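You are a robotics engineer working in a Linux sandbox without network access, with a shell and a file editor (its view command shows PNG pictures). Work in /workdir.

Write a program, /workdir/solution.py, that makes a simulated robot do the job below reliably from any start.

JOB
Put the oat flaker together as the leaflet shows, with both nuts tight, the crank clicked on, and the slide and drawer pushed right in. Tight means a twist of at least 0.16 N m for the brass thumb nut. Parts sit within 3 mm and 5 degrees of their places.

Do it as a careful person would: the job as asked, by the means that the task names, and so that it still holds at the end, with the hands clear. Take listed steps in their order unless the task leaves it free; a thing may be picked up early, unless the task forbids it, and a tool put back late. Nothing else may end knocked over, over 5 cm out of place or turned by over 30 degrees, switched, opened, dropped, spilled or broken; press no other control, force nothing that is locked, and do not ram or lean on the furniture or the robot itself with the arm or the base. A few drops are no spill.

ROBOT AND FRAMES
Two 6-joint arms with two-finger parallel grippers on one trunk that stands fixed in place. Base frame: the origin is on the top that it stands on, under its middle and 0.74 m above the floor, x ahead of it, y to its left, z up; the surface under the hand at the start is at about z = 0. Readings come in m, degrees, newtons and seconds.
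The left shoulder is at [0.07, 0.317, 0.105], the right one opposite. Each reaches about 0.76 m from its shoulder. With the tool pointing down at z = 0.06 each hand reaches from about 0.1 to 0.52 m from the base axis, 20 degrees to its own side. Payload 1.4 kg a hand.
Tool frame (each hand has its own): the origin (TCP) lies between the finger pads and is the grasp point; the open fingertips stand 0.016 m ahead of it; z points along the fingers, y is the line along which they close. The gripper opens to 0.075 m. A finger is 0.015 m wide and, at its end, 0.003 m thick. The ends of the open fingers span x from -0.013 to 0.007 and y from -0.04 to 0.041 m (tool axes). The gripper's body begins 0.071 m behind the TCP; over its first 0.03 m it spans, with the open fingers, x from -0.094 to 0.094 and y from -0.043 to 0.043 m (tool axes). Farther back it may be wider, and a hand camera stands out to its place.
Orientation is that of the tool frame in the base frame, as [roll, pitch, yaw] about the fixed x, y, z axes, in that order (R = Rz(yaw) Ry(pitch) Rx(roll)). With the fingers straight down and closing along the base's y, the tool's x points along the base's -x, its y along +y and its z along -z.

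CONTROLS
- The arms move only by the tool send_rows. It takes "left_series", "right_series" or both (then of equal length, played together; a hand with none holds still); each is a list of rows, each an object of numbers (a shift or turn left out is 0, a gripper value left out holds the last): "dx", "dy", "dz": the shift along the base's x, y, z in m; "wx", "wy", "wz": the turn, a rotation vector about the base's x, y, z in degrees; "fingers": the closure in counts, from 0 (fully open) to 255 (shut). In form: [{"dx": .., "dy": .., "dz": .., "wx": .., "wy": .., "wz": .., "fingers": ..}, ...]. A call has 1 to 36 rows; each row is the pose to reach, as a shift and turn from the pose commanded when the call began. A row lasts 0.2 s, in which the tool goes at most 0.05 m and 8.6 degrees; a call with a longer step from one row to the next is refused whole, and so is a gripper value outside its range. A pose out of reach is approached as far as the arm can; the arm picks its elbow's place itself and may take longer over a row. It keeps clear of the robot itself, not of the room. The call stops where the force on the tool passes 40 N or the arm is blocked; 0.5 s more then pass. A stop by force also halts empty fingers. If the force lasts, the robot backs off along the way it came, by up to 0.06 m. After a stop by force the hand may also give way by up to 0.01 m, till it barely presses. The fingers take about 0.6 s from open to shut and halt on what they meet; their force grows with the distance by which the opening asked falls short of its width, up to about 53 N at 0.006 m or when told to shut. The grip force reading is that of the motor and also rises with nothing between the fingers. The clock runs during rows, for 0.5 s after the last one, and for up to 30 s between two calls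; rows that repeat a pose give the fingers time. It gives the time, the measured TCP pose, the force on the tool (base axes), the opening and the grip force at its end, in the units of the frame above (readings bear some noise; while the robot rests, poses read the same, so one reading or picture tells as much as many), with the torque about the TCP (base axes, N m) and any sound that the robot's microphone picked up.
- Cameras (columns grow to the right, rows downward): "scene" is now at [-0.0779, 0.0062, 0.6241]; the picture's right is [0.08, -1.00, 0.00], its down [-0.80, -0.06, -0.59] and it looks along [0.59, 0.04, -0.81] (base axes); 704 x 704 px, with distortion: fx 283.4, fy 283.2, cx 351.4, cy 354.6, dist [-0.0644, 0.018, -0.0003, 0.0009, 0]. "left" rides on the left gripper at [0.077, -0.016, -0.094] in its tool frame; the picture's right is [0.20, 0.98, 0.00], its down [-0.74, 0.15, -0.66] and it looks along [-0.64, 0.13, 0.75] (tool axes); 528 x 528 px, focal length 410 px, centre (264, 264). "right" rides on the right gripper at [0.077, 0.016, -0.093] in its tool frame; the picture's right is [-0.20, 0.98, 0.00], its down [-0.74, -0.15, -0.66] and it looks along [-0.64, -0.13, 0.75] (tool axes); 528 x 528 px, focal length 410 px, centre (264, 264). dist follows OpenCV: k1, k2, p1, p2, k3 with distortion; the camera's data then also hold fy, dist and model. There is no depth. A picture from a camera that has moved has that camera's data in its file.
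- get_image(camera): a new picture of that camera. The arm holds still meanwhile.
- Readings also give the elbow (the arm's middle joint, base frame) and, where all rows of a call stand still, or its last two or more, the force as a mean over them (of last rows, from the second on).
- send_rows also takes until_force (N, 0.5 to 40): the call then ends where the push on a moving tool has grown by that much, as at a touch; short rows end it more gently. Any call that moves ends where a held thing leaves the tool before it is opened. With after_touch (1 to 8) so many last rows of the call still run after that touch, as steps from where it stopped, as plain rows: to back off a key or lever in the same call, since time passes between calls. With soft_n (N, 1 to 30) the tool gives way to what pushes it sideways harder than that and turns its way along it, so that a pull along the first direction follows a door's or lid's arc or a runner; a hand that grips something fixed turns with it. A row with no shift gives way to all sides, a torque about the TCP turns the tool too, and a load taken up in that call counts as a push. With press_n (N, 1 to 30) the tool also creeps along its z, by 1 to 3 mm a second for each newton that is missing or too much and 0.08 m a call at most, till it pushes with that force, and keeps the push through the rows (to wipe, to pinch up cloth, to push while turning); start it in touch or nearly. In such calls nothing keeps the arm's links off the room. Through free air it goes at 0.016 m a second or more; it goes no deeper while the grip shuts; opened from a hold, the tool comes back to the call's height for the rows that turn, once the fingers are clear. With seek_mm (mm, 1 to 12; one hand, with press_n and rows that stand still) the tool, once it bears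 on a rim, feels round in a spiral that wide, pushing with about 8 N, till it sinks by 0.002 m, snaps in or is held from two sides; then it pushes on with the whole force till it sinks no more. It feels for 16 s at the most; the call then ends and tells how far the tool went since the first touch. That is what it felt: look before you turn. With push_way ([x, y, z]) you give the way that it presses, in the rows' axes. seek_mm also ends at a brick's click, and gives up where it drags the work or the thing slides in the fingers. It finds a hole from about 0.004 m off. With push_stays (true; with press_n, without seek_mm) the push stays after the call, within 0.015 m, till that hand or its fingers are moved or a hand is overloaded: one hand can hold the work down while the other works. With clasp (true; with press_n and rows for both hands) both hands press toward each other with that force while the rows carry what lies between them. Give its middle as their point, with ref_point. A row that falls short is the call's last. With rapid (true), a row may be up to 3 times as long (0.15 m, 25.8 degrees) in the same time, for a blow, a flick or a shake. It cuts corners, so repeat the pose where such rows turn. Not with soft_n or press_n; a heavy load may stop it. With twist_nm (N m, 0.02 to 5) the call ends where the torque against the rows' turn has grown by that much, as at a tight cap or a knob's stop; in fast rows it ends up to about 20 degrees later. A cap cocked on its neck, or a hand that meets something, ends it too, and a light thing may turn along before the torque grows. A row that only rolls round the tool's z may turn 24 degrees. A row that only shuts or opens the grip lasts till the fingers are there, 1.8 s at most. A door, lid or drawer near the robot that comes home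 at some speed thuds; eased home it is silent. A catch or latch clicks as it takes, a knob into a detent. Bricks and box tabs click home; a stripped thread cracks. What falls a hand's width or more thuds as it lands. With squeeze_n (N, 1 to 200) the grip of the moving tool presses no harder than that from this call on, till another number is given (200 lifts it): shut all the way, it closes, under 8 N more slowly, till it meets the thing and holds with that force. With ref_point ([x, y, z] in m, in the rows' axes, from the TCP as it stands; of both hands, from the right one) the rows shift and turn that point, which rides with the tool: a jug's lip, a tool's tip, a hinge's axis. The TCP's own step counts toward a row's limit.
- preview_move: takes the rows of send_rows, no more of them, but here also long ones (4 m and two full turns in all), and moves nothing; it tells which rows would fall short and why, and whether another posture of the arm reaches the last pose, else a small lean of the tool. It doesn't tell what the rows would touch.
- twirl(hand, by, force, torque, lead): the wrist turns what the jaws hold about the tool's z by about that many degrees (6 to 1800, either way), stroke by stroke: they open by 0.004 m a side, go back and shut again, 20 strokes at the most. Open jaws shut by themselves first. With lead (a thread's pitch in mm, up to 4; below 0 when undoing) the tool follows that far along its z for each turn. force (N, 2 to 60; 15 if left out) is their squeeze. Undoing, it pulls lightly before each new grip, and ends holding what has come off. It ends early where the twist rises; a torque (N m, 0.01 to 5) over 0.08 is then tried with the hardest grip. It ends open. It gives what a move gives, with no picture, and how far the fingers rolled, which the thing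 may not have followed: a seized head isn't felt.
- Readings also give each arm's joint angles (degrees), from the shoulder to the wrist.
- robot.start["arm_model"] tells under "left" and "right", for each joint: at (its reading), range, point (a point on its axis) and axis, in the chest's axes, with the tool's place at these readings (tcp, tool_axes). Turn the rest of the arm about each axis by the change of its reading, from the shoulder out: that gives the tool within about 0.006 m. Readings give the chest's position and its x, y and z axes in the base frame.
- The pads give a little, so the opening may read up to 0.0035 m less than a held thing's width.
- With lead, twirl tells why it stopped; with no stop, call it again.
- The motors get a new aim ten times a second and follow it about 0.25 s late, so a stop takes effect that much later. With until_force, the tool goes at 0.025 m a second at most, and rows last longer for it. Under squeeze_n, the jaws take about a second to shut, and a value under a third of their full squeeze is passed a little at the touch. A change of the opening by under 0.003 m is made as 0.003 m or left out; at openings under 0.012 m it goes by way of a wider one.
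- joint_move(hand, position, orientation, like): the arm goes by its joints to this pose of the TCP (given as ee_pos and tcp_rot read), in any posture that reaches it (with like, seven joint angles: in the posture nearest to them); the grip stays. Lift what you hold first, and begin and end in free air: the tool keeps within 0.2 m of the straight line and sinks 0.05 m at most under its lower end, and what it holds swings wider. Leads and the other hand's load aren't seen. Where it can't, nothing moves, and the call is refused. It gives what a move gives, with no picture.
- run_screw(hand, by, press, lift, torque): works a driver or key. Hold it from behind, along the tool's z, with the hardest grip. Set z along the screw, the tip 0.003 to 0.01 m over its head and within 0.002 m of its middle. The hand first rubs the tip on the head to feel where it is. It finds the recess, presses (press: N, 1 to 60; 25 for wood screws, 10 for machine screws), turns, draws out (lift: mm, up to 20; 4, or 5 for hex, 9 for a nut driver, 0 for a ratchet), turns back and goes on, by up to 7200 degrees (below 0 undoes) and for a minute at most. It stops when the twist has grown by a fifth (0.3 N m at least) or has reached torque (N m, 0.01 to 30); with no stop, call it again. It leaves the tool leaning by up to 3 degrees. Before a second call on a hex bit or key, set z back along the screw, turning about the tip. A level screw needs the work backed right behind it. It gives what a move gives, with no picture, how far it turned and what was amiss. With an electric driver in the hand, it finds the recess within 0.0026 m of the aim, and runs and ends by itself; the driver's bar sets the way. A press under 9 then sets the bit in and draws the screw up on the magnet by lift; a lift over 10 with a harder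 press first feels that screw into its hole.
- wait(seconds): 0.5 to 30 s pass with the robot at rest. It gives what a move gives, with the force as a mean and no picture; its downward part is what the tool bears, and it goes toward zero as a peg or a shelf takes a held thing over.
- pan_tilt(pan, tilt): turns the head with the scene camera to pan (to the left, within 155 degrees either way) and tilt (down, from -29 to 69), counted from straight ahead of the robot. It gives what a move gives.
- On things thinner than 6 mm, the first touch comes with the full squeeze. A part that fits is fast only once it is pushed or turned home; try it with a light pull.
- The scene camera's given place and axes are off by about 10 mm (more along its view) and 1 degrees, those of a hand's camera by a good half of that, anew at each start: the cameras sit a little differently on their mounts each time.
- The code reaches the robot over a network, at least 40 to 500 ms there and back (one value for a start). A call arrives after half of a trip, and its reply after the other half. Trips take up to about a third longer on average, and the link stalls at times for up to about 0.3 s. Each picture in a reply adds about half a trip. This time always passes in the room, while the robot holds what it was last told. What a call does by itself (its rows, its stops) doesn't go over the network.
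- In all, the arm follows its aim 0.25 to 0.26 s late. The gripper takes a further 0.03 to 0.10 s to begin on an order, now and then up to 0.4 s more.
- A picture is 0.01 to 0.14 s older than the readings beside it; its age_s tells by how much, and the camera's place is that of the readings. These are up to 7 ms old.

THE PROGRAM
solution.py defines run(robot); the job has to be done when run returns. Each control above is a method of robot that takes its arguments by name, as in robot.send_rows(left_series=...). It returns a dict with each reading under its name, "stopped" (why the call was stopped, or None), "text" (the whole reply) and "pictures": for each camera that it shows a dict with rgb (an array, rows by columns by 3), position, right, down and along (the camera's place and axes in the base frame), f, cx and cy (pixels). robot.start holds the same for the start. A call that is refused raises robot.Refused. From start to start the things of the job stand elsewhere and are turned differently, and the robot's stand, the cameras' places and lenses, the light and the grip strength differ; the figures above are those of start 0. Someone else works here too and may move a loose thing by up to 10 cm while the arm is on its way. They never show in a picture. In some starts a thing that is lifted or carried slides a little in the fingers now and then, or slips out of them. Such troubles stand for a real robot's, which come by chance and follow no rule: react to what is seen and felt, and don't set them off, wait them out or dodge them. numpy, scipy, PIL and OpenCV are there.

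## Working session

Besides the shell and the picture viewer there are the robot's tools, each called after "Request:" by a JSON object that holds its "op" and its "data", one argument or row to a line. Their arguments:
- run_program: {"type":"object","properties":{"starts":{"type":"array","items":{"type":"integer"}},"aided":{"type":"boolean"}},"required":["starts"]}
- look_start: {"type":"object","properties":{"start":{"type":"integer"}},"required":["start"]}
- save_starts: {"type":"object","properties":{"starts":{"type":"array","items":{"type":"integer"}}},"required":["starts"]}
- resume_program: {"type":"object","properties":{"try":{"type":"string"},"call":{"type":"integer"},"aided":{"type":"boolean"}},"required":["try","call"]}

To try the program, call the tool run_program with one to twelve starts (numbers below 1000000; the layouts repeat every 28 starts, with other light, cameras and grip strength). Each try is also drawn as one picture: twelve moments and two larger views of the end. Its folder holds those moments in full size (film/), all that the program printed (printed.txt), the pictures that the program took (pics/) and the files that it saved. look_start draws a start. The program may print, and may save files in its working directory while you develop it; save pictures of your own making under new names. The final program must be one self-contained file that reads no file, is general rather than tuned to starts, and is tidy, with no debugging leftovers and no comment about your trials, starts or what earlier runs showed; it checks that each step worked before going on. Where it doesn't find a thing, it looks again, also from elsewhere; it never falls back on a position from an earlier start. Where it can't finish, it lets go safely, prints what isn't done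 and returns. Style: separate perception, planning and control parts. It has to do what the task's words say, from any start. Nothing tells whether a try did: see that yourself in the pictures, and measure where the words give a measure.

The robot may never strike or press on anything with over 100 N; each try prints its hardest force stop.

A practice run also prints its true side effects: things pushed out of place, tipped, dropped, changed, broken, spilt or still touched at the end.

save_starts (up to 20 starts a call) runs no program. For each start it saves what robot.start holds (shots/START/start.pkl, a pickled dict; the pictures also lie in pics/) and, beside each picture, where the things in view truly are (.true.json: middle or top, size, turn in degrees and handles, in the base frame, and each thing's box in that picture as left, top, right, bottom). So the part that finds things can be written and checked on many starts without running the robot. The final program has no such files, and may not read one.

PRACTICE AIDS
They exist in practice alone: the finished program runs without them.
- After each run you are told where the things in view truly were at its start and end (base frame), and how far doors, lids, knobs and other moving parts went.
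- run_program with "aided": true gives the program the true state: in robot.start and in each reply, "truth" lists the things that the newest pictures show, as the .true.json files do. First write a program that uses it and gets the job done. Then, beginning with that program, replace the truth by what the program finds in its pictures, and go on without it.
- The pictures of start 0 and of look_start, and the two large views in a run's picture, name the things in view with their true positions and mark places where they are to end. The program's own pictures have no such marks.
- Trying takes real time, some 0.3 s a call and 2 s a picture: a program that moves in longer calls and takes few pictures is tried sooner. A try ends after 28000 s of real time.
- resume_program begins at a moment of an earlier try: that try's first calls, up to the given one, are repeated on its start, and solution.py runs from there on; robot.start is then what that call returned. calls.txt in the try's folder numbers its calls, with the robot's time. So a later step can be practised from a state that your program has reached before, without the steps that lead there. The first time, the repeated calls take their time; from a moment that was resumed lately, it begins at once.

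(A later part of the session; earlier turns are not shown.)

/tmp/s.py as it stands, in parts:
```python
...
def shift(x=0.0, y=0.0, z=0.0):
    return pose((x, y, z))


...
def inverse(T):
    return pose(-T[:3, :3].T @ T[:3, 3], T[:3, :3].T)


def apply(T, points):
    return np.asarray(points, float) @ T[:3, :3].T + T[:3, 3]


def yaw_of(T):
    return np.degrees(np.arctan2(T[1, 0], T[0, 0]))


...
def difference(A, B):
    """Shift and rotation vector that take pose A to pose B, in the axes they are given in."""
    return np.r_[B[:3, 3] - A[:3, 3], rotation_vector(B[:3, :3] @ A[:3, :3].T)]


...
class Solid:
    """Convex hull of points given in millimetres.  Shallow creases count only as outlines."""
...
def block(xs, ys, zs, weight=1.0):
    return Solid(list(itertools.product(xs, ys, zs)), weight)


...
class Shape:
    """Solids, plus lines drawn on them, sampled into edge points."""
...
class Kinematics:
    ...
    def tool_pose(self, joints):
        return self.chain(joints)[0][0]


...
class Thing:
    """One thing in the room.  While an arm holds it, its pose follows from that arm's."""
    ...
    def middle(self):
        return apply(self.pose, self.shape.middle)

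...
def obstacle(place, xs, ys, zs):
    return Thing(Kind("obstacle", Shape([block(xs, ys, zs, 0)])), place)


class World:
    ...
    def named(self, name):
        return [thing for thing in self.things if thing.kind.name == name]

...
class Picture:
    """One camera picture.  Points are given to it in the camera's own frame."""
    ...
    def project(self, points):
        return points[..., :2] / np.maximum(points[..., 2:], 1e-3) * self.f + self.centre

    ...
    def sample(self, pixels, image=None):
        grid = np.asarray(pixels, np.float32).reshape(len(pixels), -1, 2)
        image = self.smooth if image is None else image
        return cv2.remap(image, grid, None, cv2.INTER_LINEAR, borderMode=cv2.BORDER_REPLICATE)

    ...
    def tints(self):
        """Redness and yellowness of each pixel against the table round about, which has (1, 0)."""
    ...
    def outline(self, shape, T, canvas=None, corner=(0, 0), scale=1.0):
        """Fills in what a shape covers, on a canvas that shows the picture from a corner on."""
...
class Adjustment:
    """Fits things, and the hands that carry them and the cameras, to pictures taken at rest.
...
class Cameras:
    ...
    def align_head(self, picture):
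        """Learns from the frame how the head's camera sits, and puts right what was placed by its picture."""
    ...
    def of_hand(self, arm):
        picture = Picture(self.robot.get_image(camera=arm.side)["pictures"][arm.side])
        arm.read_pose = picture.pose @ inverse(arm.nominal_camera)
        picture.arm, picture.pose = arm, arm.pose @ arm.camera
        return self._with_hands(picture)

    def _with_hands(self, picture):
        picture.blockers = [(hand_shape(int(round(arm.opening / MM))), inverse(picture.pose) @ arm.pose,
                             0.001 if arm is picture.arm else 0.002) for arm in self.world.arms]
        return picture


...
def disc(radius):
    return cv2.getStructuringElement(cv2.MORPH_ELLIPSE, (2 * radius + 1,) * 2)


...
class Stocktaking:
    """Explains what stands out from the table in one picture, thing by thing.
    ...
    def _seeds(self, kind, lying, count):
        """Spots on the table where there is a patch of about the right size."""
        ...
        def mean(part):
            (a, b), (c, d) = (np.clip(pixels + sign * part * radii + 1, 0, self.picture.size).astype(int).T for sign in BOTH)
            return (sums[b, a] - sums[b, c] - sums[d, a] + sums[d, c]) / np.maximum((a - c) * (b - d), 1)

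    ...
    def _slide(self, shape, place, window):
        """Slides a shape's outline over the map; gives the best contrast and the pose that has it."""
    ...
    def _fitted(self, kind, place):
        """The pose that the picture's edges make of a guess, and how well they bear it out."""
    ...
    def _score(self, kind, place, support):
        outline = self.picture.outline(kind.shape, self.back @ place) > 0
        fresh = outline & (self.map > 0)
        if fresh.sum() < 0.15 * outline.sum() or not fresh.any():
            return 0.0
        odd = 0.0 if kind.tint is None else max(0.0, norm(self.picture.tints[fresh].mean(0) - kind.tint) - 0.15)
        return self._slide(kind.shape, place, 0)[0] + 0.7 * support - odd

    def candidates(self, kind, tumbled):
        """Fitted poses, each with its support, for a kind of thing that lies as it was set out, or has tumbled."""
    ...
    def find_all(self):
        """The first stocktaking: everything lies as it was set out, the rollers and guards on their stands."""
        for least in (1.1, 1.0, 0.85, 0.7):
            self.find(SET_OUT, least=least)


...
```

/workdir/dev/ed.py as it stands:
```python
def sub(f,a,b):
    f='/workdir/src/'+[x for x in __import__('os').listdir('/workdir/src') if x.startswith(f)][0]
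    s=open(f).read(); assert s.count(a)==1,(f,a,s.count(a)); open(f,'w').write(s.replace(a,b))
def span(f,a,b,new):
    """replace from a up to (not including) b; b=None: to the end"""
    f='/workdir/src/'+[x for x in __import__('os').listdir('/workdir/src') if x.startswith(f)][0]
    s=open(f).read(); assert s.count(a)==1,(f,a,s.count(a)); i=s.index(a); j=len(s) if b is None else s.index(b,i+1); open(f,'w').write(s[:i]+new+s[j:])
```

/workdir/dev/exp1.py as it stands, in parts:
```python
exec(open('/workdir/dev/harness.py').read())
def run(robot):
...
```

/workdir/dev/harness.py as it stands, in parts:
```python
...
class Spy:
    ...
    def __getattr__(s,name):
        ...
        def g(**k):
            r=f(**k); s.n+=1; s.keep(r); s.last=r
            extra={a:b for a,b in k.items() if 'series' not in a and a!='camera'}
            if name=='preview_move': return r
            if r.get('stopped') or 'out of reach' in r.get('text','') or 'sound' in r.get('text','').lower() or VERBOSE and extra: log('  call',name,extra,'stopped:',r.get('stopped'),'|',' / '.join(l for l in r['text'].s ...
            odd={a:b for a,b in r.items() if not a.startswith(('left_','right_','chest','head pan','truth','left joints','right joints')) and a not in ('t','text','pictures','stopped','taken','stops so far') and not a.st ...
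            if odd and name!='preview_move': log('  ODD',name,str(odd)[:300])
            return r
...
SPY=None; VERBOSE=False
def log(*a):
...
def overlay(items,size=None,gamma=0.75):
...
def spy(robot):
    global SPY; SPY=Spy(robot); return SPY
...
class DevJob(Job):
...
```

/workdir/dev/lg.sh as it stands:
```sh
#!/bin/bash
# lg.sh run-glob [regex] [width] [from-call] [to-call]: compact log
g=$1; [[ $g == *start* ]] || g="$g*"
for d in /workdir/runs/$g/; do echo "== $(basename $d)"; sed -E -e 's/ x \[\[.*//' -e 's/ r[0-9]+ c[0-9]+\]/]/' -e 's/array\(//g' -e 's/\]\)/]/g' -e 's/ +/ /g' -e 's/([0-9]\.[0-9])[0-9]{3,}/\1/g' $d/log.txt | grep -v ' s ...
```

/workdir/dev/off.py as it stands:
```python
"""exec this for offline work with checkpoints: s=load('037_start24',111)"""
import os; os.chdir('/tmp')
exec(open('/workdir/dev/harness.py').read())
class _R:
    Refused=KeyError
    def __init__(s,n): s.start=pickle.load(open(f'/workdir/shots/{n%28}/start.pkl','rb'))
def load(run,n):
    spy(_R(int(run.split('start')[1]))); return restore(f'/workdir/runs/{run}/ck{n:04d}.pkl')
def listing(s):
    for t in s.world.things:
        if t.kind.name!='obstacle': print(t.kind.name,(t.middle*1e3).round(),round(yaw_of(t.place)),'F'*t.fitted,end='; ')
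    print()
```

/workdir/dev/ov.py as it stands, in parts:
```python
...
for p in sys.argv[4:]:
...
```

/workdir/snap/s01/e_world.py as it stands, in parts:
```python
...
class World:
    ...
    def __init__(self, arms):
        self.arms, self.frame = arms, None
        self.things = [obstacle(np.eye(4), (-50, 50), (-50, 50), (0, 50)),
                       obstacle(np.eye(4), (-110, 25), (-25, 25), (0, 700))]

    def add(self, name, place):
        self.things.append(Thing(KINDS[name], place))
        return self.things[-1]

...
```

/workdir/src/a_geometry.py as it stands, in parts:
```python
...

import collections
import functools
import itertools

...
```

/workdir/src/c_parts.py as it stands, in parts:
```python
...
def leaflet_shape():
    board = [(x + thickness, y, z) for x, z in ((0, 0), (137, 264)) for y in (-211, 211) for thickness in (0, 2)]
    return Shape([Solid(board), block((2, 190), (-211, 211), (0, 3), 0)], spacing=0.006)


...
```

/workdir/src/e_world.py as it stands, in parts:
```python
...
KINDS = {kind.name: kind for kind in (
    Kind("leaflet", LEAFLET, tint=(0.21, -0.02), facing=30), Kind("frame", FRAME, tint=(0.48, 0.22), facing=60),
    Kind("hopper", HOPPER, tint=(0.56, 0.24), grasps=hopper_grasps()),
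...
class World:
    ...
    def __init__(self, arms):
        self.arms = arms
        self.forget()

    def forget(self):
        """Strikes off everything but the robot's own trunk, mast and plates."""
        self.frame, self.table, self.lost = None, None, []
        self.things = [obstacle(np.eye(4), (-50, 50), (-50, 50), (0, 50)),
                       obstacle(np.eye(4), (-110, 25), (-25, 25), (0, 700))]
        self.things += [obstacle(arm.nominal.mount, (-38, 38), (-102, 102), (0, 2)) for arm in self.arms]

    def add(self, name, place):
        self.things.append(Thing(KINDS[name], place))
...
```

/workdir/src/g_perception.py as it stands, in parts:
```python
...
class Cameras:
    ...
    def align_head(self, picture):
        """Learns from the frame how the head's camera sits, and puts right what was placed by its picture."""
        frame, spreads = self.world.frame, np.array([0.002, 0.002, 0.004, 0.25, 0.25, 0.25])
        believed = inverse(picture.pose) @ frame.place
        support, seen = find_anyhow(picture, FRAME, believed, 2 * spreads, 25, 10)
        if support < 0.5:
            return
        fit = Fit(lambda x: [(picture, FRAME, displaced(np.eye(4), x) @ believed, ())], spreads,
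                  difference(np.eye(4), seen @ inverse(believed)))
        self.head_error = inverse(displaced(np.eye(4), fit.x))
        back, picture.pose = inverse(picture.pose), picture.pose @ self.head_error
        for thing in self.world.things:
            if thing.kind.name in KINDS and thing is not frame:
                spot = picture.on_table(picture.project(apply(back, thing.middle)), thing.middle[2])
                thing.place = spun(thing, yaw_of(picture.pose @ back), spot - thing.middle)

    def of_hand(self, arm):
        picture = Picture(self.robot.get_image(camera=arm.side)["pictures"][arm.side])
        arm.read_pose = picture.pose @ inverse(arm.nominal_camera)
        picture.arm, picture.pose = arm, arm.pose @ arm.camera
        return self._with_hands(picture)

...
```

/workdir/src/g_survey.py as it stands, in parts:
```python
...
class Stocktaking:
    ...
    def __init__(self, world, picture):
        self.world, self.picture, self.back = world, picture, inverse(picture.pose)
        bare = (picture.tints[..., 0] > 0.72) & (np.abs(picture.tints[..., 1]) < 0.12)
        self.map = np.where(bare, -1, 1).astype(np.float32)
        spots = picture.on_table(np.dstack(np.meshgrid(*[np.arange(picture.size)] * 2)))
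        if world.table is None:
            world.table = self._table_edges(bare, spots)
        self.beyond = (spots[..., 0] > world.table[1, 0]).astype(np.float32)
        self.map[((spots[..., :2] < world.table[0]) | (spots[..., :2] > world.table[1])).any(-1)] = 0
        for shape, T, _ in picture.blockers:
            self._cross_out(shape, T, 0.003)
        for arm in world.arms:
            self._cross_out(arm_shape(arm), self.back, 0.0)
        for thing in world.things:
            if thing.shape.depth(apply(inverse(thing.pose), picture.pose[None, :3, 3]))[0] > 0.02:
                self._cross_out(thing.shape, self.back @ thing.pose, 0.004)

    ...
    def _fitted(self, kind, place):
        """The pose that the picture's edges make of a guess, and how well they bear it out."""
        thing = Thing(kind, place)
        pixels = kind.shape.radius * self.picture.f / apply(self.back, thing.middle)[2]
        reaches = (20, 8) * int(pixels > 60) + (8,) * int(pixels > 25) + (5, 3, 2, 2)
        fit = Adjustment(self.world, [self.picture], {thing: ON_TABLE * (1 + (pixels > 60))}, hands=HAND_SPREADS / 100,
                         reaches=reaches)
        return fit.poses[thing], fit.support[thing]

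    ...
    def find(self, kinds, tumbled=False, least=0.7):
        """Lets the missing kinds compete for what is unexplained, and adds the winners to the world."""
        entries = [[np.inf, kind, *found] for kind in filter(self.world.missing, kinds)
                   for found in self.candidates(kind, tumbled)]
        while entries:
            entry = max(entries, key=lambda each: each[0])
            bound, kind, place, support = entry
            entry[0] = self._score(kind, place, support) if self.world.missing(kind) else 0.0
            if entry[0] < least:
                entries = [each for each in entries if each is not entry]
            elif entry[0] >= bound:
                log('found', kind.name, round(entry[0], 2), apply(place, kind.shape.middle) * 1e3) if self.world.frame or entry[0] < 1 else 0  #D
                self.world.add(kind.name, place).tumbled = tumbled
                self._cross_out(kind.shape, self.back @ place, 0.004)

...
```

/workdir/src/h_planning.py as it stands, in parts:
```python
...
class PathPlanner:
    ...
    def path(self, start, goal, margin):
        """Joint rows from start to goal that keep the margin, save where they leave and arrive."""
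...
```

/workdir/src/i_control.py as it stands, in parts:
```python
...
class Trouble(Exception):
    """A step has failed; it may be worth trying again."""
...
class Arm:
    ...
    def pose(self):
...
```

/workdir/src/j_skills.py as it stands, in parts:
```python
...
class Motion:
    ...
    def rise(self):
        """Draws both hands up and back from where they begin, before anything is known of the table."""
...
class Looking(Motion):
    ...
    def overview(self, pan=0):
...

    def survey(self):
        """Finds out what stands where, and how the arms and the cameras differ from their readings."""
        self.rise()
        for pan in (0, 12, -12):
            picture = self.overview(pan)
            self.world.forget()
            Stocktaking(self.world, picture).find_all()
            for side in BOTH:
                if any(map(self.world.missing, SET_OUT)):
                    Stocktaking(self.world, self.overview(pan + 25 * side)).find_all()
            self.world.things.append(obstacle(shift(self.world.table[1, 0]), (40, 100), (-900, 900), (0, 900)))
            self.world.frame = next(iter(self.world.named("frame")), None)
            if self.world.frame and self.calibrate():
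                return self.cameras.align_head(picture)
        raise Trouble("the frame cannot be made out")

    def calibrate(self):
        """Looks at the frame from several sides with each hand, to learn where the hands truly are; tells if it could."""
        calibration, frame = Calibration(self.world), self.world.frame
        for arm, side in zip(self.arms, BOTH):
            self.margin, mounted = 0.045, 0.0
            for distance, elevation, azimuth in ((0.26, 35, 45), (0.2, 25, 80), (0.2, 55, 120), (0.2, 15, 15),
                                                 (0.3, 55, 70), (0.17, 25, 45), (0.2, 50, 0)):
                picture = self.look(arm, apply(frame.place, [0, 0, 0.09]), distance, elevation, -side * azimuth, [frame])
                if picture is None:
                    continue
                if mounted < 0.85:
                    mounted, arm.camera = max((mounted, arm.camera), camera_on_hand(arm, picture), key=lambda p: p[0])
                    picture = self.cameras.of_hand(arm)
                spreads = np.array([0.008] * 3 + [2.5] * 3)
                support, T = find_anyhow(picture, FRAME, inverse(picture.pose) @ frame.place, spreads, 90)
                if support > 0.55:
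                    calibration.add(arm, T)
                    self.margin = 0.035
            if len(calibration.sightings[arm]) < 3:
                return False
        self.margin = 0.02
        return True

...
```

```bash
cd /workdir; cat >> dev/off.py <<'EOF'
def pic(run,name):
    d=json.load(open(f'/workdir/runs/{run}/pics/{name}.json')); d['rgb']=cv2.imread(f'/workdir/runs/{run}/pics/{name}.png')[...,::-1].copy(); return Picture(d)
def names(run,cam='scene'): return [os.path.basename(f)[:-4] for f in sorted(glob.glob(f'/workdir/runs/{run}/pics/*{cam}.png'),key=lambda f:int(os.path.basename(f).split('_')[0]))]
def fresh(run):
    """a job with parked arms and the first overview picture"""
    spy(_R(int(run.split('start')[1]))); s=DevJob(SPY)
    for a,g in zip(s.arms,(1,-1)): a.aim=np.array(BEHIND,float)*[g,1,1,1,1,1]; a.read_pose=a.nominal.tool_pose(a.aim)
    return s,s.cameras._with_hands(pic(run,names(run)[1]))
EOF
cat > /tmp/t2.py <<'EOF'
exec(open('/workdir/dev/off.py').read())
s,p=fresh('057_start69'); st=Stocktaking(s.world,p); k=KINDS['leaflet']
print(s.world.table)
print([(x*1e3).round() for x in st._seeds(k,k.lying[0],7)])
for place,sup in st.candidates(k,False): print((apply(place,k.shape.middle)*1e3).round(),round(yaw_of(place)),round(sup,2),round(st._slide(k.shape,place,0)[0],2),round(st._score(k,place,sup),2))
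for x in (.63,.64,.65,.66,.67):
  place,sup=st._fitted(k,k.at(np.array([x,.2,0]),0,k.lying[0])); print('..',(apply(place,k.shape.middle)*1e3).round(),round(yaw_of(place)),round(sup,2),round(st._slide(k.shape,place,0)[0],2),round(st._score(k,place,sup),2))
cv2.imwrite('/workdir/view/a.png',((st.map+1)*127).astype(np.uint8))
EOF
python3 /tmp/t2.py
```

```text
[[ 0.05 -0.74]
 [ 0.74  0.57]]
[array([517., 129.,  65.]), array([ 384., -138.,   65.]), array([650., 395.,  65.]), array([ 451., -404.,   65.]), array([251., 195.,  65.]), array([ 184., -404.,   65.]), array([ 717., -537.,   65.])]
[ 864. -403.  132.] 0 0.25 0.57 0.0
[658. 210. 132.] 1 0.59 0.45 0.86
[598. 205. 132.] -13 0.41 0.55 0.84
[ 872. -406.  132.] -5 0.18 0.55 0.0
[649. 217. 132.] 11 0.38 0.54 0.8
[ 782. -541.  132.] -30 0.15 0.53 0.0
[ 762. -578.  132.] -32 0.17 0.51 0.0
[588. 239. 132.] -30 0.42 0.5 0.79
.. [659. 210. 132.] 0 0.59 0.45 0.86
.. [659. 210. 132.] 0 0.59 0.45 0.86
.. [664. 209. 132.] -1 0.62 0.42 0.85
.. [659. 210. 132.] 0 0.59 0.45 0.86
.. [659. 210. 132.] 0 0.59 0.45 0.86
```

View /workdir/view/a.png

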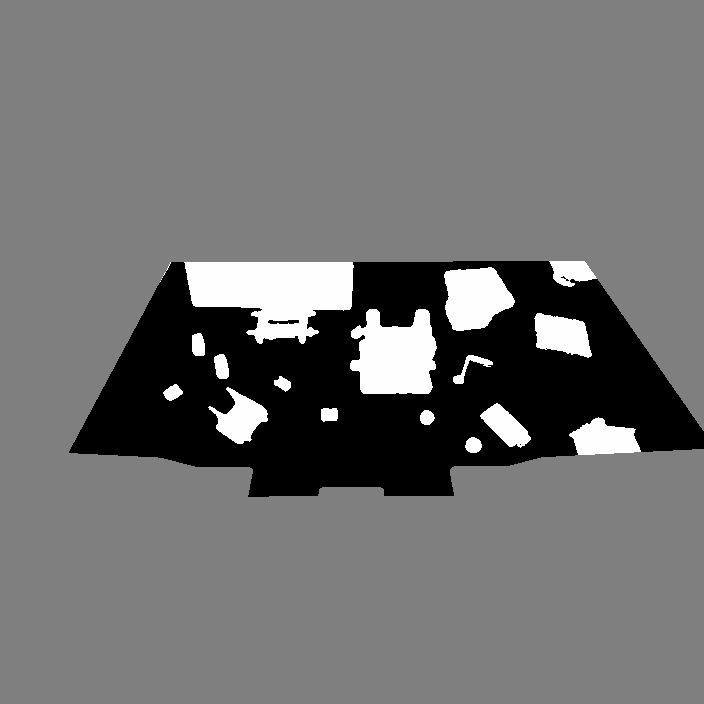

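```bash
cd /workdir; cat > /tmp/t2.py <<'EOF'
exec(open('/workdir/dev/off.py').read())
s,p=fresh('057_start69'); st=Stocktaking(s.world,p); k=KINDS['leaflet']
place,sup=st._fitted(k,k.at(np.array([.65,.2,0]),0,k.lying[0]))
o=p.outline(k.shape,st.back@place)>0; a=(cv2.dilate(o.astype(np.uint8),disc(12))>0)&~o
print(st.map[o].mean(),st.beyond[o].mean(),st.map[a].mean(),st.beyond[a].mean(),apply(place,k.shape.middle),st._slide(k.shape,place,0)[0])
im=np.dstack([(st.map+1)*100,st.beyond*150,o*150]).astype(np.uint8); cv2.imwrite('/workdir/view/a.png',im)
EOF
python3 /tmp/t2.py
```

```text
0.29569295 0.704307 0.12326342 0.5975211 [0.66 0.21 0.13] 0.41927510499954224
```

```bash
cd /workdir; cat > /tmp/t2.py <<'EOF'
exec(open('/workdir/dev/off.py').read())
s,p=fresh('057_start69'); st=Stocktaking(s.world,p); k=KINDS['leaflet']
for x in np.arange(.60,.67,.01):
    pl=k.at(np.array([x,.21,0]),0,k.lying[0]); place,sup=st._fitted(k,pl); print(round(x,2),round(st._slide(k.shape,pl,0)[0],2),(apply(place,k.shape.middle)*1e3).round(),round(yaw_of(place)),round(sup,2))
pl=k.at(np.array([.659,.21,0]),0,k.lying[0])
im=overlay([(p,k.shape,inverse(p.pose)@pl,())],700); cv2.imwrite('/workdir/view/a.png',im[...,::-1])
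EOF
python3 /tmp/t2.py
```

```text
0.6 0.6 [658. 210. 132.] 1 0.59
0.61 0.62 [659. 210. 132.] 0 0.59
0.62 0.61 [659. 210. 132.] 0 0.59
0.63 0.6 [659. 210. 132.] 0 0.59
0.64 0.54 [659. 210. 132.] 0 0.59
0.65 0.49 [668. 209. 132.] -2 0.7
0.66 0.42 [659. 210. 132.] 0 0.59
0.67 0.4 [659. 210. 132.] 0 0.59
```

View /workdir/view/a.png

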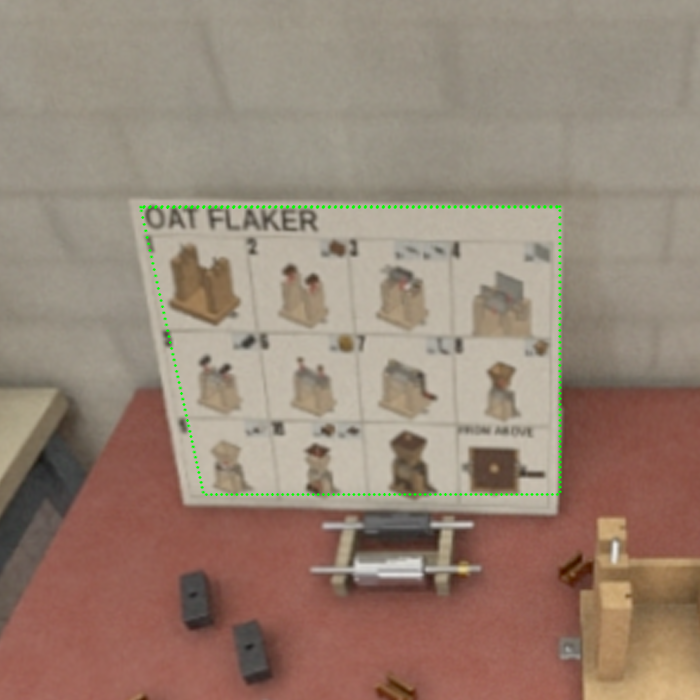

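```bash
cd /workdir; head -30 src/a_geometry.py; cat > /tmp/e.py <<'EOF'
exec(open('/workdir/dev/ed.py').read())
sub('g_s','''        self.map = np.where(bare, -1, 1).astype(np.float32)
''','''        self.map, self.silhouettes = np.where(bare, -1, 1).astype(np.float32), copy.copy(picture)
        self.silhouettes.smooth = cv2.GaussianBlur(np.dstack([50 + 50 * self.map] * 3), (0, 0), 0.8)
''')
sub('g_s','''        """The pose that the picture's edges make of a guess, and how well they bear it out."""
        thing = Thing(kind, place)
''','''        """The pose that the picture's edges make of a guess, and how well they bear it out; print must not mislead."""
        thing, picture = Thing(kind, place), self.silhouettes if kind.name == "leaflet" else self.picture
''')
sub('g_s','''Adjustment(self.world, [self.picture], {thing: ON_TABLE * (1''','''Adjustment(self.world, [picture], {thing: ON_TABLE * (1''')
sub('e_','''tint=(0.21, -0.02), facing=30)''','''tint=(0.21, -0.02), facing=10)''')
sub('a_','''import collections
''','''import collections
import copy
''')
EOF
python3 /tmp/e.py; cat > /tmp/t2.py <<'EOF'
exec(open('/workdir/dev/off.py').read())
ims=[]
for run in ['057_start69','057_start74','057_start56','057_start72','049_start52','049_start51','057_start63','057_start71','047_start46']:
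    s,p=fresh(run); st=Stocktaking(s.world,p); k=KINDS['leaflet']
    rows=sorted([(round(st._score(k,place,sup),2),(apply(place,k.shape.middle)[:2]*1e3).round().tolist(),round(yaw_of(place)),round(sup,2),place) for place,sup in st.candidates(k,False)],key=lambda r:-r[0])
    print(run,[r[:4] for r in rows[:3]])
    ims.append(overlay([(p,k.shape,inverse(p.pose)@rows[0][4],())],330))
cv2.imwrite('/workdir/view/a.png',np.vstack([np.hstack(ims[i:i+3]) for i in (0,3,6)])[...,::-1])
EOF
python3 /tmp/t2.py
```

```text
"""Puts the oat flaker together as its leaflet shows.

Models     give the shapes of the parts, the hands and the arms, and keep track of where everything is.
Perception fits those shapes to the pictures: on the table, in the hand and in the flaker.
Planning   chooses views, grasps, halts for regrasping, paths, and the way of each part into its seat.
Control    moves the arms, checks each step by sight or feel, and takes it up again where it has failed.
"""

import collections
import functools
import itertools

import cv2
import numpy as np
from scipy import ndimage
from scipy.optimize import least_squares
from scipy.sparse.csgraph import dijkstra
from scipy.spatial import ConvexHull, cKDTree
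from scipy.spatial.transform import Rotation

# =====================================================================================
# Geometry.  Poses are 4x4 matrices, lengths are metres and angles are degrees.
# =====================================================================================

MM = 0.001
X, Y, Z = np.eye(3)


def pose(position=(0, 0, 0), rotation=None):
    T = np.eye(4)
057_start69 [(np.float64(0.71), [584.0, 204.0], -3, np.float64(0.22)), (np.float64(0.61), [521.0, 173.0], 0, np.float64(0.2)), (np.float64(0.05), [467.0, -356.0], 1, np.float64(0.08))]
057_start74 [(np.float64(0.72), [686.0, 210.0], -1, np.float64(0.25)), (np.float64(0.71), [578.0, 203.0], -10, np.float64(0.19)), (np.float64(0.44), [677.0, -54.0], -3, np.float64(0.09))]
057_start56 [(np.float64(0.81), [639.0, 361.0], 0, np.float64(0.26)), (np.float64(0.62), [640.0, 186.0], 0, np.float64(0.15)), (np.float64(0.41), [474.0, 199.0], 1, np.float64(0.09))]
057_start72 [(np.float64(0.73), [657.0, 198.0], 2, np.float64(0.27)), (np.float64(0.51), [534.0, 170.0], -1, np.float64(0.15)), (np.float64(0.32), [620.0, -316.0], 11, np.float64(0.14))]
049_start52 [(np.float64(0.82), [633.0, 453.0], 1, np.float64(0.23)), (np.float64(0.79), [633.0, 433.0], 1, np.float64(0.21)), (np.float64(0.5), [624.0, 240.0], -4, np.float64(0.1))]
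049_start51 [(np.float64(0.74), [635.0, 396.0], 1, np.float64(0.23)), (np.float64(0.72), [635.0, 372.0], 1, np.float64(0.21)), (np.float64(0.49), [485.0, 302.0], -1, np.float64(0.12))]
057_start63 [(np.float64(0.83), [637.0, 232.0], -2, np.float64(0.27)), (np.float64(0.42), [482.0, 159.0], 4, np.float64(0.11)), (0.0, [747.0, -463.0], 0, np.float64(0.07))]
057_start71 [(np.float64(0.69), [643.0, 304.0], 2, np.float64(0.21)), (np.float64(0.33), [363.0, -47.0], 1, np.float64(0.35)), (np.float64(0.07), [366.0, -240.0], 1, np.float64(0.28))]
047_start46 [(np.float64(0.79), [646.0, 187.0], 1, np.float64(0.28)), (np.float64(0.41), [642.0, -68.0], -3, np.float64(0.11)), (np.float64(0.19), [426.0, 10.0], 0, np.float64(0.08))]
```

View /workdir/view/a.png

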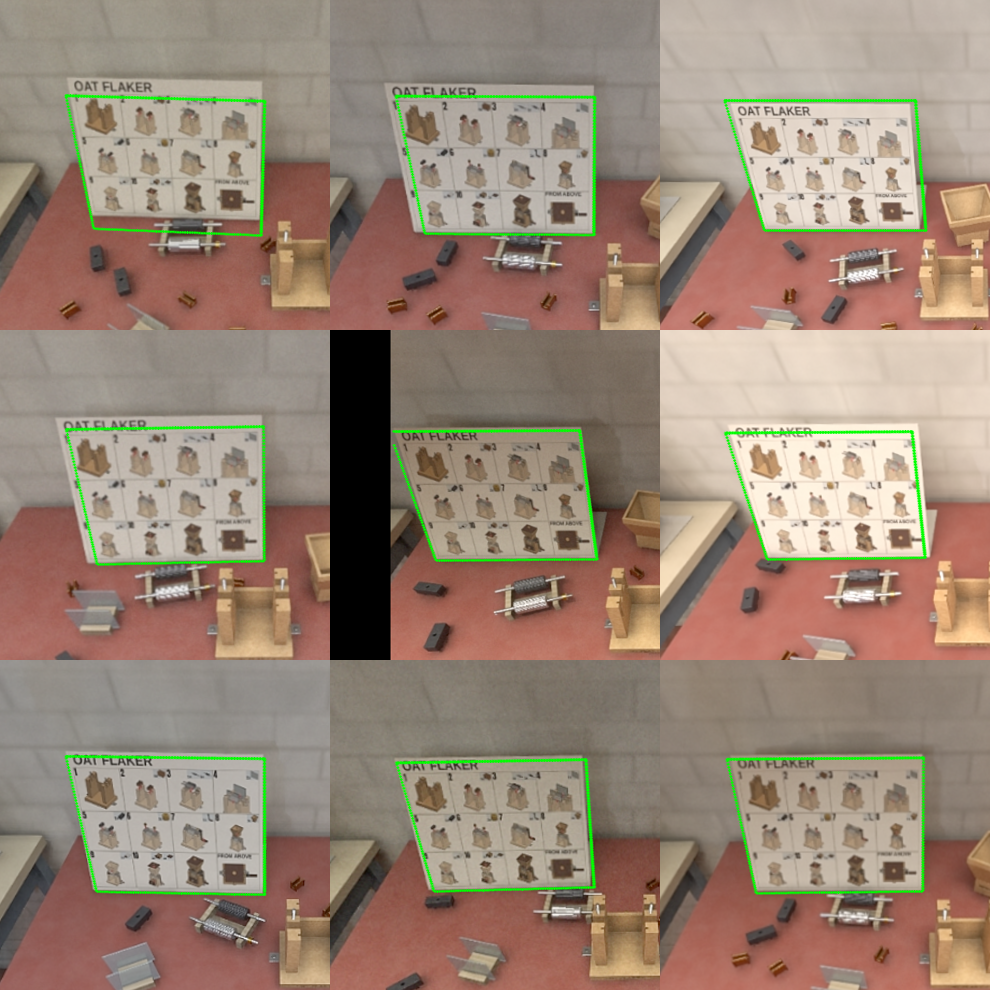

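```bash
cd /workdir; cat > /tmp/t2.py <<'EOF'
exec(open('/workdir/dev/off.py').read())
for run in ['057_start69','057_start74','057_start56','057_start72','049_start52','049_start51','057_start63','057_start71','047_start46','057_start75','057_start76','057_start70']:
    L=[l for l in open(f'/workdir/runs/{run}/log.txt') if 'CHECKPOINT calibrated' in l]
    c=load(run,int(L[0][1:].split()[0]))
    s,p=fresh(run); p.pose=p.pose@c.cameras.head_error; st=Stocktaking(s.world,p)
    xs,ys=np.arange(.45,.7,.002),np.arange(-.15,.8,.002)
    G=np.stack([*np.meshgrid(xs,ys,indexing='ij'),0*xs[:,None]*ys],-1); px=p.project(apply(inverse(p.pose),G.reshape(-1,3))).reshape(len(xs),len(ys),2)
    w=p.sample(px,p.tints[...,0].astype(np.float32))<0.6
    n=[]
    for row in w:
        lab,k=ndimage.label(row); b=np.bincount(lab)[1:] if k else [0]; i=np.argmax(b); n.append((b[i],ys[lab==i+1][[0,-1]] if k else 0))
    i=next(i for i in range(len(xs)) if n[i][0]>190)
    print(run,'front x %.3f'%xs[i],'y',n[i][1].round(3),'w',n[i][0]*2,n[i+5][0]*2,'old front %.3f'%(c.world.named('leaflet')[0].middle[0]-.095),'head',(difference(np.eye(4),c.cameras.head_error)*U).round(1))
EOF
python3 /tmp/t2.py
```

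```text
057_start69 front x 0.544 y [-0.01  0.41] w 416 432 old front 0.494 head [ 0.5  2.9 19.8  0.1  0.4  0.8]
057_start74 front x 0.568 y [-0.02  0.39] w 416 434 old front 0.531 head [ 6.8  5.2 11.7 -0.9  1.1  0.7]
057_start56 front x 0.546 y [0.17 0.58] w 418 430 old front 0.539 head [  4.7   1.3 -37.8  -0.3   0.3  -0.3]
057_start72 front x 0.542 y [-0.01  0.41] w 428 436 old front 0.571 head [ 3.5  4.6 20.1 -0.8  0.1  0.1]
049_start52 front x 0.560 y [0.27 0.71] w 436 448 old front 0.572 head [-8.3 -7.2  7.1  0.6 -1.  -1. ]
049_start51 front x 0.550 y [0.18 0.61] w 430 442 old front 0.576 head [-0.1 -4.7 22.1  0.3 -0.5 -0.4]
057_start63 front x 0.544 y [0.01 0.42] w 416 432 old front 0.555 head [ 6.6  1.3 -7.  -0.4  0.8  0.4]
057_start71 front x 0.542 y [0.11 0.51] w 410 432 old front 0.557 head [ 1.3  5.   1.7 -0.2  0.3  0.5]
047_start46 front x 0.564 y [-0.02  0.39] w 418 432 old front 0.575 head [-2.2  1.6  2.9  0.2 -0.1  0.8]
057_start75 front x 0.560 y [0.1  0.51] w 420 434 old front 0.574 head [  1.3   3.1 -22.4  -1.    0.2  -0.1]
057_start76 front x 0.554 y [0.04 0.45] w 418 430 old front 0.557 head [ 4.1  2.8 -3.8 -0.1  0.6  0.1]
057_start70 front x 0.564 y [0.08 0.5 ] w 422 430 old front 0.579 head [ 6.9  0.9 -1.7 -0.3  0.6  0.7]
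```

```bash
cd /workdir; cat > /tmp/t2.py <<'EOF'
exec(open('/workdir/dev/off.py').read())
for run,fx in zip(['057_start69','057_start74','057_start56','057_start72','049_start52','049_start51','057_start63','057_start71','047_start46','057_start75','057_start76','057_start70'],[544,568,546,542,560,550,544,542,564,560,554,564]):
    L=[l for l in open(f'/workdir/runs/{run}/log.txt') if 'CHECKPOINT calibrated' in l]
    c=load(run,int(L[0][1:].split()[0]))
    s,p=fresh(run); p.pose=p.pose@c.cameras.head_error; st=Stocktaking(s.world,p); k=KINDS['leaflet']; out=[]
    for mode in (0,1):
        if mode: st.silhouettes=p
        rows=sorted([(round(float(st._score(k,place,sup)),2),round(apply(place,k.shape.middle)[0]*1e3-95-fx),round(apply(place,k.shape.middle)[1]*1e3),round(yaw_of(place))) for place,sup in st.candidates(k,False)],key=lambda r:-r[0])
        out.append(rows[:2])
    print(run,*out)
EOF
python3 /tmp/t2.py
```

```text
057_start69 [(0.79, -13, 194, -3), (0.6, -116, 198, 0)] [(1.1, -8, 199, -3), (0.82, -98, 201, -2)]
057_start74 [(0.76, -6, 184, -1), (0.45, -16, -72, -3)] [(1.09, 17, 186, -1), (0.64, 19, -71, 2)]
057_start56 [(0.83, -5, 373, 1), (0.35, -128, 189, -1)] [(1.12, 7, 376, 0), (0.54, -204, 202, -1)]
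057_start72 [(0.8, -9, 198, 2), (0.41, -283, 115, 3)] [(1.13, 10, 197, 2), (0.47, -269, 105, 0)]
049_start52 [(0.79, -9, 478, 2), (0.63, -12, 564, 2)] [(1.08, 16, 488, 2), (0.83, 14, 599, 1)]
049_start51 [(0.78, -5, 383, 1), (0.59, -46, 366, 2)] [(1.1, 22, 392, 1), (0.87, -44, 378, 0)]
057_start63 [(0.84, -9, 212, -2), (0.43, -163, 141, 3)] [(1.08, 3, 216, 0), (0.54, -211, 125, -2)]
057_start71 [(0.73, -4, 302, 2), (0.73, -4, 302, 2)] [(1.11, 11, 304, 1), (1.1, 11, 304, 1)]
047_start46 [(0.77, -7, 186, 0), (0.4, -16, -69, -4)] [(1.13, 12, 188, -1), (0.67, 5, -52, -2)]
057_start75 [(0.79, -4, 299, 0), (0.5, -3, 37, 0)] [(1.18, 17, 305, 0), (0.73, 15, 28, -1)]
057_start76 [(0.78, -5, 240, -1), (0.4, -13, -20, -4)] [(1.16, 9, 246, 0), (0.64, 5, -11, -2)]
057_start70 [(0.84, -4, 291, 0), (0.57, -1, 28, 1)] [(1.22, 14, 293, 1), (0.8, 12, 54, -2)]
```

```bash
cd /workdir; cp snap/s12/g_survey.py snap/s12/a_geometry.py src/; sed -n 1,75p src/b_shapes.py
```

```text
# =====================================================================================
# Shapes: unions of convex solids, with the points on their edges that a camera can see
# =====================================================================================


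class Solid:
    """Convex hull of points given in millimetres.  Shallow creases count only as outlines."""

    def __init__(self, points, weight=1.0):
        self.points = np.array(points, float) * MM
        self.weight = weight
        hull = ConvexHull(self.points)
        self.planes = hull.equations[np.unique(np.round(hull.equations, 7), axis=0, return_index=True)[1]]
        self.edges = []
        for i, (corners, neighbours) in enumerate(zip(hull.simplices, hull.neighbors)):
            for k, j in enumerate(neighbours):
                normals = hull.equations[[i, j], :3]
                if i < j and normals[0] @ normals[1] < 0.99999:
                    self.edges.append((*self.points[np.delete(corners, k)], *normals))


def block(xs, ys, zs, weight=1.0):
    return Solid(list(itertools.product(xs, ys, zs)), weight)


def ring(axis, middle, radius, level, sides=28):
    """Corners of a circle around a line along the given axis (0, 1 or 2)."""
    angles = np.arange(sides) * 2 * np.pi / sides
    flat = np.array(middle) + radius * np.stack([np.cos(angles), np.sin(angles)], 1)
    return np.insert(flat, axis, level, axis=1)


def lathed(axis, middle, profile, weight=1.0, sides=28):
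    """Solid of revolution; the profile lists (place along the axis, radius)."""
    return Solid(np.vstack([ring(axis, middle, radius, level, sides) for level, radius in profile]), weight)


def rod(axis, middle, radius, ends, weight=1.0, sides=28):
    return lathed(axis, middle, [(end, radius) for end in ends], weight, sides)


class Shape:
    """Solids, plus lines drawn on them, sampled into edge points."""

    def __init__(self, solids, lines=(), spacing=0.002, clear=False):
        self.solids, self.clear = solids, clear
        corners = np.vstack([s.points for s in solids])
        self.low, self.high = corners.min(0), corners.max(0)
        self.middle = (self.low + self.high) / 2
        self.radius = np.linalg.norm(corners - self.middle, axis=1).max()
        self.planes = np.vstack([s.planes for s in solids])
        self.first_plane = np.cumsum([0] + [len(s.planes) for s in solids[:-1]])
        self.boxes = np.array([(s.points.min(0), s.points.max(0)) for s in solids])
        self.corners = corners
        edges = [(*edge, s.weight) for s in solids for edge in s.edges if s.weight > 0]
        for line in lines:
            line = np.array(line, float) * MM
            edges += [(a, b, 0 * X, 0 * X, 1.0) for a, b in zip(line, line[1:])]
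        rows = []
        for a, b, n1, n2, weight in edges:
            n = max(1, int(round(norm(b - a) / spacing)))
            share = weight * min(1.0, norm(b - a) / n / spacing)
            rows += [np.r_[a + (b - a) * (i + 0.5) / n, unit(b - a), n1, n2, share] for i in range(n)]
        rows = np.array(rows).reshape(-1, 13)
        rows = rows[self._on_crease(rows[:, :3], rows[:, 3:6], rows[:, 6:9], rows[:, 9:12])]
        self.points, self.tangents, self.weights = rows[:, :3], rows[:, 3:6], rows[:, 12]
        self.normals = rows[:, 6:12].reshape(-1, 2, 3)
        self.smooth = (self.normals[:, 0] * self.normals[:, 1]).sum(1) > 0.92

    def depth(self, points):
        """Roughly how far outside the shape the points are; negative inside."""
        heights = points @ self.planes[:, :3].T + self.planes[:, 3]
        return np.maximum.reduceat(heights, self.first_plane, axis=1).min(1)

    def distance(self, points):
```

```bash
cd /workdir; for s in 74 75 76 72; do N=200 dev/lg.sh 057_start$s 'TROUBLE|BUG|stopped|ODD|no path|shove|CHECK|found|retrace' 150 | grep -v "call send_rows" | tail -26; done
```

```text
[433 695s] CHECKPOINT right clamp
[441 716s] TROUBLE left nut an arm was stopped: stopped in row 14 (right hand): the force on the tool passed its limit at 43 N (the readings are from 
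[551 971s] CHECKPOINT left nut
[564 988s] ODD send_rows {'heard': 'thud'}
[564 988s] TROUBLE right nut an arm was stopped: stopped in row 5 (right hand): the held thing left the tool; the commanded pose is now the measured o
[571 998s] found nut 1.46 [ 254.51 -199.35 8. ]
[670 1238s] CHECKPOINT right nut
[716 1333s] ODD send_rows {'heard': 'snap'}
[720 1337s] CHECKPOINT crank
[765 1417s] CHECKPOINT hopper
[883 1644s] TROUBLE slide the slide does not go right in
[966 1833s] TROUBLE slide the slide does not go right in
[976 1857s] TROUBLE slide the slide is not in its place
[982 1870s] found slide 1.11 [ 184.82 -137.57 8.6 ]
[982 1870s] no path right 0
[994 1906s] TROUBLE slide the hand cannot get at the slide
[1005 1932s] TROUBLE slide the hand cannot get at the slide
[1010 1944s] no path left 0
[1010 1944s] no path left 0
[1010 1944s] no path right 0
[1012 1966s] shove slide [ 199.46 -124.57 8.63] [-42.43 42.43 0. ] right [ 0. 0.71 -0.71]
[1028 1999s] TROUBLE slide the slide is no longer where it lay
[1046 2043s] TROUBLE slide the fingers missed the slide
[1056 2073s] TROUBLE slide an arm was stopped: stopped in row 25 (left hand): the force on the tool passed its limit at 40 N (the readings are from af
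[1070 2102s] TROUBLE slide the slide is no longer where it lay
[1081 2129s] TROUBLE slide the slide is not where it lay
[160 214s] TROUBLE front right bush the hand cannot get at the bush
[184 259s] TROUBLE front right bush the bush is no longer where it lay
[194 285s] TROUBLE front right bush the bush is not where it lay
[202 300s] found bush 1.36 [226.04 7.33 10.55]
[226 344s] CHECKPOINT front right bush
[259 396s] CHECKPOINT short roller
[287 435s] CHECKPOINT long roller
[297 455s] TROUBLE back guard the full guard block is not where it lay
[304 470s] found full guard block 0.98 [316.22 349.21 32.5 ]
[313 488s] TROUBLE back guard the full guard block is not where it lay
[320 502s] found full guard block 0.97 [316.16 349.1 32.5 ]
[330 521s] TROUBLE back guard the full guard block is not where it lay
[338 536s] found full guard block 0.97 [316.04 349.32 32.5 ]
[347 554s] TROUBLE back guard the full guard block is not where it lay
[354 568s] found full guard block 0.96 [316.21 349.03 32.5 ]
[364 588s] TROUBLE back guard the full guard block is not where it lay
[371 602s] found full guard block 0.98 [316.09 349.2 32.5 ]
[381 621s] TROUBLE back guard the full guard block is not where it lay
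[388 635s] found full guard block 0.96 [316.15 349.16 32.5 ]
[398 654s] TROUBLE back guard the full guard block is not where it lay
[405 668s] found full guard block 0.97 [316.15 349.27 32.5 ]
[414 686s] TROUBLE back guard the full guard block is not where it lay
[421 700s] found full guard block 0.98 [316.11 349.26 32.5 ]
[432 720s] TROUBLE back guard the full guard block is not where it lay
[439 734s] found full guard block 0.98 [316.15 349.41 32.5 ]
[448 752s] TROUBLE back guard the full guard block is not where it lay
[1126 1900s] ODD send_rows {'hardest press of base, trunk or arm so far': '75 N'}
[1127 1901s] ODD joint_move {'hardest press of base, trunk or arm so far': '75 N'}
[1129 1907s] ODD send_rows {'the left upper arm leant on something, up to 30 N': '', 'hardest press of base, trunk or arm so far': '75 N'}
[1131 1911s] ODD send_rows {'the left upper arm leant on something, up to 5 N': '', 'hardest press of base, trunk or arm so far': '75 N'}
[1133 1912s] ODD send_rows {'the left upper arm leant on something, up to 35 N': '', 'hardest press of base, trunk or arm so far': '75 N'}
[1135 1918s] ODD send_rows {'the left upper arm leant on something, up to 22 N': '', 'hardest press of base, trunk or arm so far': '75 N'}
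[1137 1922s] ODD send_rows {'hardest press of base, trunk or arm so far': '75 N'}
[1140 1927s] ODD send_rows {'hardest press of base, trunk or arm so far': '75 N'}
[1142 1932s] ODD send_rows {'hardest press of base, trunk or arm so far': '75 N'}
[1143 1932s] ODD joint_move {'hardest press of base, trunk or arm so far': '75 N'}
[1146 1938s] ODD send_rows {'hardest press of base, trunk or arm so far': '75 N'}
[1148 1943s] ODD send_rows {'hardest press of base, trunk or arm so far': '75 N'}
[1151 1948s] ODD send_rows {'hardest press of base, trunk or arm so far': '75 N'}
[1153 1952s] ODD send_rows {'hardest press of base, trunk or arm so far': '75 N'}
[1156 1958s] ODD send_rows {'hardest press of base, trunk or arm so far': '75 N'}
[1158 1962s] ODD send_rows {'hardest press of base, trunk or arm so far': '75 N'}
[1161 1966s] ODD send_rows {'hardest press of base, trunk or arm so far': '75 N'}
[1163 1973s] ODD send_rows {'hardest press of base, trunk or arm so far': '75 N'}
[1166 1980s] ODD send_rows {'hardest press of base, trunk or arm so far': '75 N'}
[1168 1986s] ODD send_rows {'hardest press of base, trunk or arm so far': '75 N'}
[1171 1993s] ODD send_rows {'hardest press of base, trunk or arm so far': '75 N'}
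[1172 1994s] ODD joint_move {'hardest press of base, trunk or arm so far': '75 N'}
[1174 2000s] ODD send_rows {'hardest press of base, trunk or arm so far': '75 N'}
[1177 2007s] ODD send_rows {'hardest press of base, trunk or arm so far': '75 N'}
[1179 2011s] ODD send_rows {'hardest press of base, trunk or arm so far': '75 N'}
[1182 2016s] ODD send_rows {'hardest press of base, trunk or arm so far': '75 N'}
[458 780s] CHECKPOINT left clamp
[480 811s] CHECKPOINT right clamp
[582 1076s] CHECKPOINT left nut
[750 1477s] CHECKPOINT right nut
[790 1548s] ODD send_rows {'heard': 'snap'}
[794 1553s] CHECKPOINT crank
[823 1592s] CHECKPOINT hopper
[836 1615s] no path right 0
[836 1615s] TROUBLE slide the right arm has no way there
[836 1615s] no path right 0
[836 1615s] no path right 0
[836 1615s] no path right 0
[847 1658s] no path left 0
[847 1658s] no path left 0
[903 1770s] CHECKPOINT slide
[955 1862s] CHECKPOINT drawer
[955 1862s] no path left 0
[955 1862s] retrace left 31 31 [-1.59 -1.59 -1.59 -1.59 -0.44 0.67 1.83 3.14 4.58 6.24 8.12 10.24 12.64 15.36 16.35 15.83 16.5 18.51 21.89 24.07 22.54
[956 1875s] no path left 0
[956 1875s] no path left 0
[956 1875s] retrace left 31 3 [15.92 21.38 15.91 -1.59 -0.44 0.67 1.83 3.14 4.58 6.24 8.12 10.24 12.64 15.36 16.35 15.83 16.5 18.51 21.89 24.07 22.54 
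[957 1888s] no path left 0
[957 1888s] no path left 0
[957 1888s] retrace left 31 3 [15.91 13.85 5.63 -1.59 -0.44 0.67 1.83 3.14 4.58 6.24 8.12 10.24 12.64 15.36 16.35 15.83 16.5 18.51 21.89 24.07 22.54 2
[958 1899s] no path left 0
[990 1956s] CHECKPOINT lid
```

```bash
cd /workdir; cat > /tmp/e.py <<'EOF'
exec(open('/workdir/dev/ed.py').read())
sub('c_','''    board = [(x + thickness, y, z) for x, z in ((0, 0), (137, 264)) for y in (-211, 211) for thickness in (0, 2)]
    return Shape([Solid(board), block((2, 190), (-211, 211), (0, 3), 0)], spacing=0.006)
''','''    """The card, its foot, and some room in front of it, since its printed border is easily taken for its edge."""
    board = np.array([(x + thickness, y, z) for x, z in ((0, 0), (137, 264)) for y in (-211, 211) for thickness in (0, 2)])
    room = Solid(board * [1, 0.98, 0.95] - (16, 0, -6), 0)
    return Shape([Solid(board), room, block((2, 190), (-211, 211), (0, 3), 0)], spacing=0.006)
''') if 0 else 0
span('j_','''    def survey(self):''','''    def calibrate(self):''','''    def take_stock(self, pan):
        """Finds out anew what stands where; gives the picture that shows the most of it."""
        picture = self.overview(pan)
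        self.world.forget()
        Stocktaking(self.world, picture).find_all()
        for side in BOTH:
            if any(map(self.world.missing, SET_OUT)):
                Stocktaking(self.world, self.overview(pan + 25 * side)).find_all()
        self.world.things.append(obstacle(shift(self.world.table[1, 0]), (40, 100), (-900, 900), (0, 900)))
        return picture

    def survey(self):
        """Finds the frame, learns from it how the arms and the cameras differ from their readings, and takes stock."""
        self.rise()
        for pan in (0, 12, -12):
            self.world.frame = None
            picture = self.take_stock(pan)
            self.world.frame = next(iter(self.world.named("frame")), None)
            if self.world.frame and self.calibrate():
                self.cameras.align_head(picture)
                return self.take_stock(pan)
        raise Trouble("the frame cannot be made out")

''')
span('g_p','''        """Learns from the frame how the head's''','''        frame, spreads =''','''        """Learns from the frame how the head's camera sits."""
''')
span('g_p','''        back, picture.pose = inverse(picture.pose), picture.pose @ self.head_error''','''    def of_hand(''','''
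''')
sub('e_','''        self.arms = arms
        self.forget()

    def forget(self):
        """Strikes off everything but the robot's own trunk, mast and plates."""
        self.frame, self.table, self.lost = None, None, []
''','''        self.arms, self.frame = arms, None
        self.forget()

    def forget(self):
        """Strikes off everything but the robot's own trunk, mast and plates, and the frame if that has been found."""
        self.table, self.lost = None, []
''')
sub('e_','''(0, 2)) for arm in self.arms]
''','''(0, 2)) for arm in self.arms]
        self.things += [self.frame] if self.frame else []
''')
sub('g_s',''' if self.world.frame or entry[0] < 1 else 0  #D''',''' if len(self.world.things) > 22 or tumbled or entry[0] < 1 else 0  #D''')
EOF
python3 /tmp/e.py; python3 - <<'EOF'
p='/workdir/dev/harness.py'; s=open(p).read()
s=s.replace("""            if odd and name!='preview_move':""","""            for a in [a for a in odd if a.startswith('hardest')]:
                if s.__dict__.get('hard')==odd[a]: del odd[a]
                else: s.hard=odd[a]
            if odd and name!='preview_move':""")
open(p,'w').write(s)
EOF
N=12 dev/lg.sh 057_start75 . 200 287 313;  python3 dev/ov.py 057_start75 4 330 o029 o030 o031
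```

```text
== 057_start75
[287 435s] fit inspect long roller 0.76/31 frame 0.71/261
[287 435s] error long roller [ 0.92 -0.09 1.14 -0.35 -1.57 -1.21]
[287 435s] CHECKPOINT long roller
[291 441s] fit locate full guard block full guard block 0.40/262
[297 455s] fit locate full guard block full guard block 0.39/20
[297 455s] TROUBLE back guard the full guard block is not where it lay
[304 470s] found full guard block 0.98 [316.22 349.21 32.5 ]
[307 475s] fit locate full guard block full guard block 0.45/264
[313 488s] fit locate full guard block full guard block 0.39/268
[313 488s] TROUBLE back guard the full guard block is not where it lay
```

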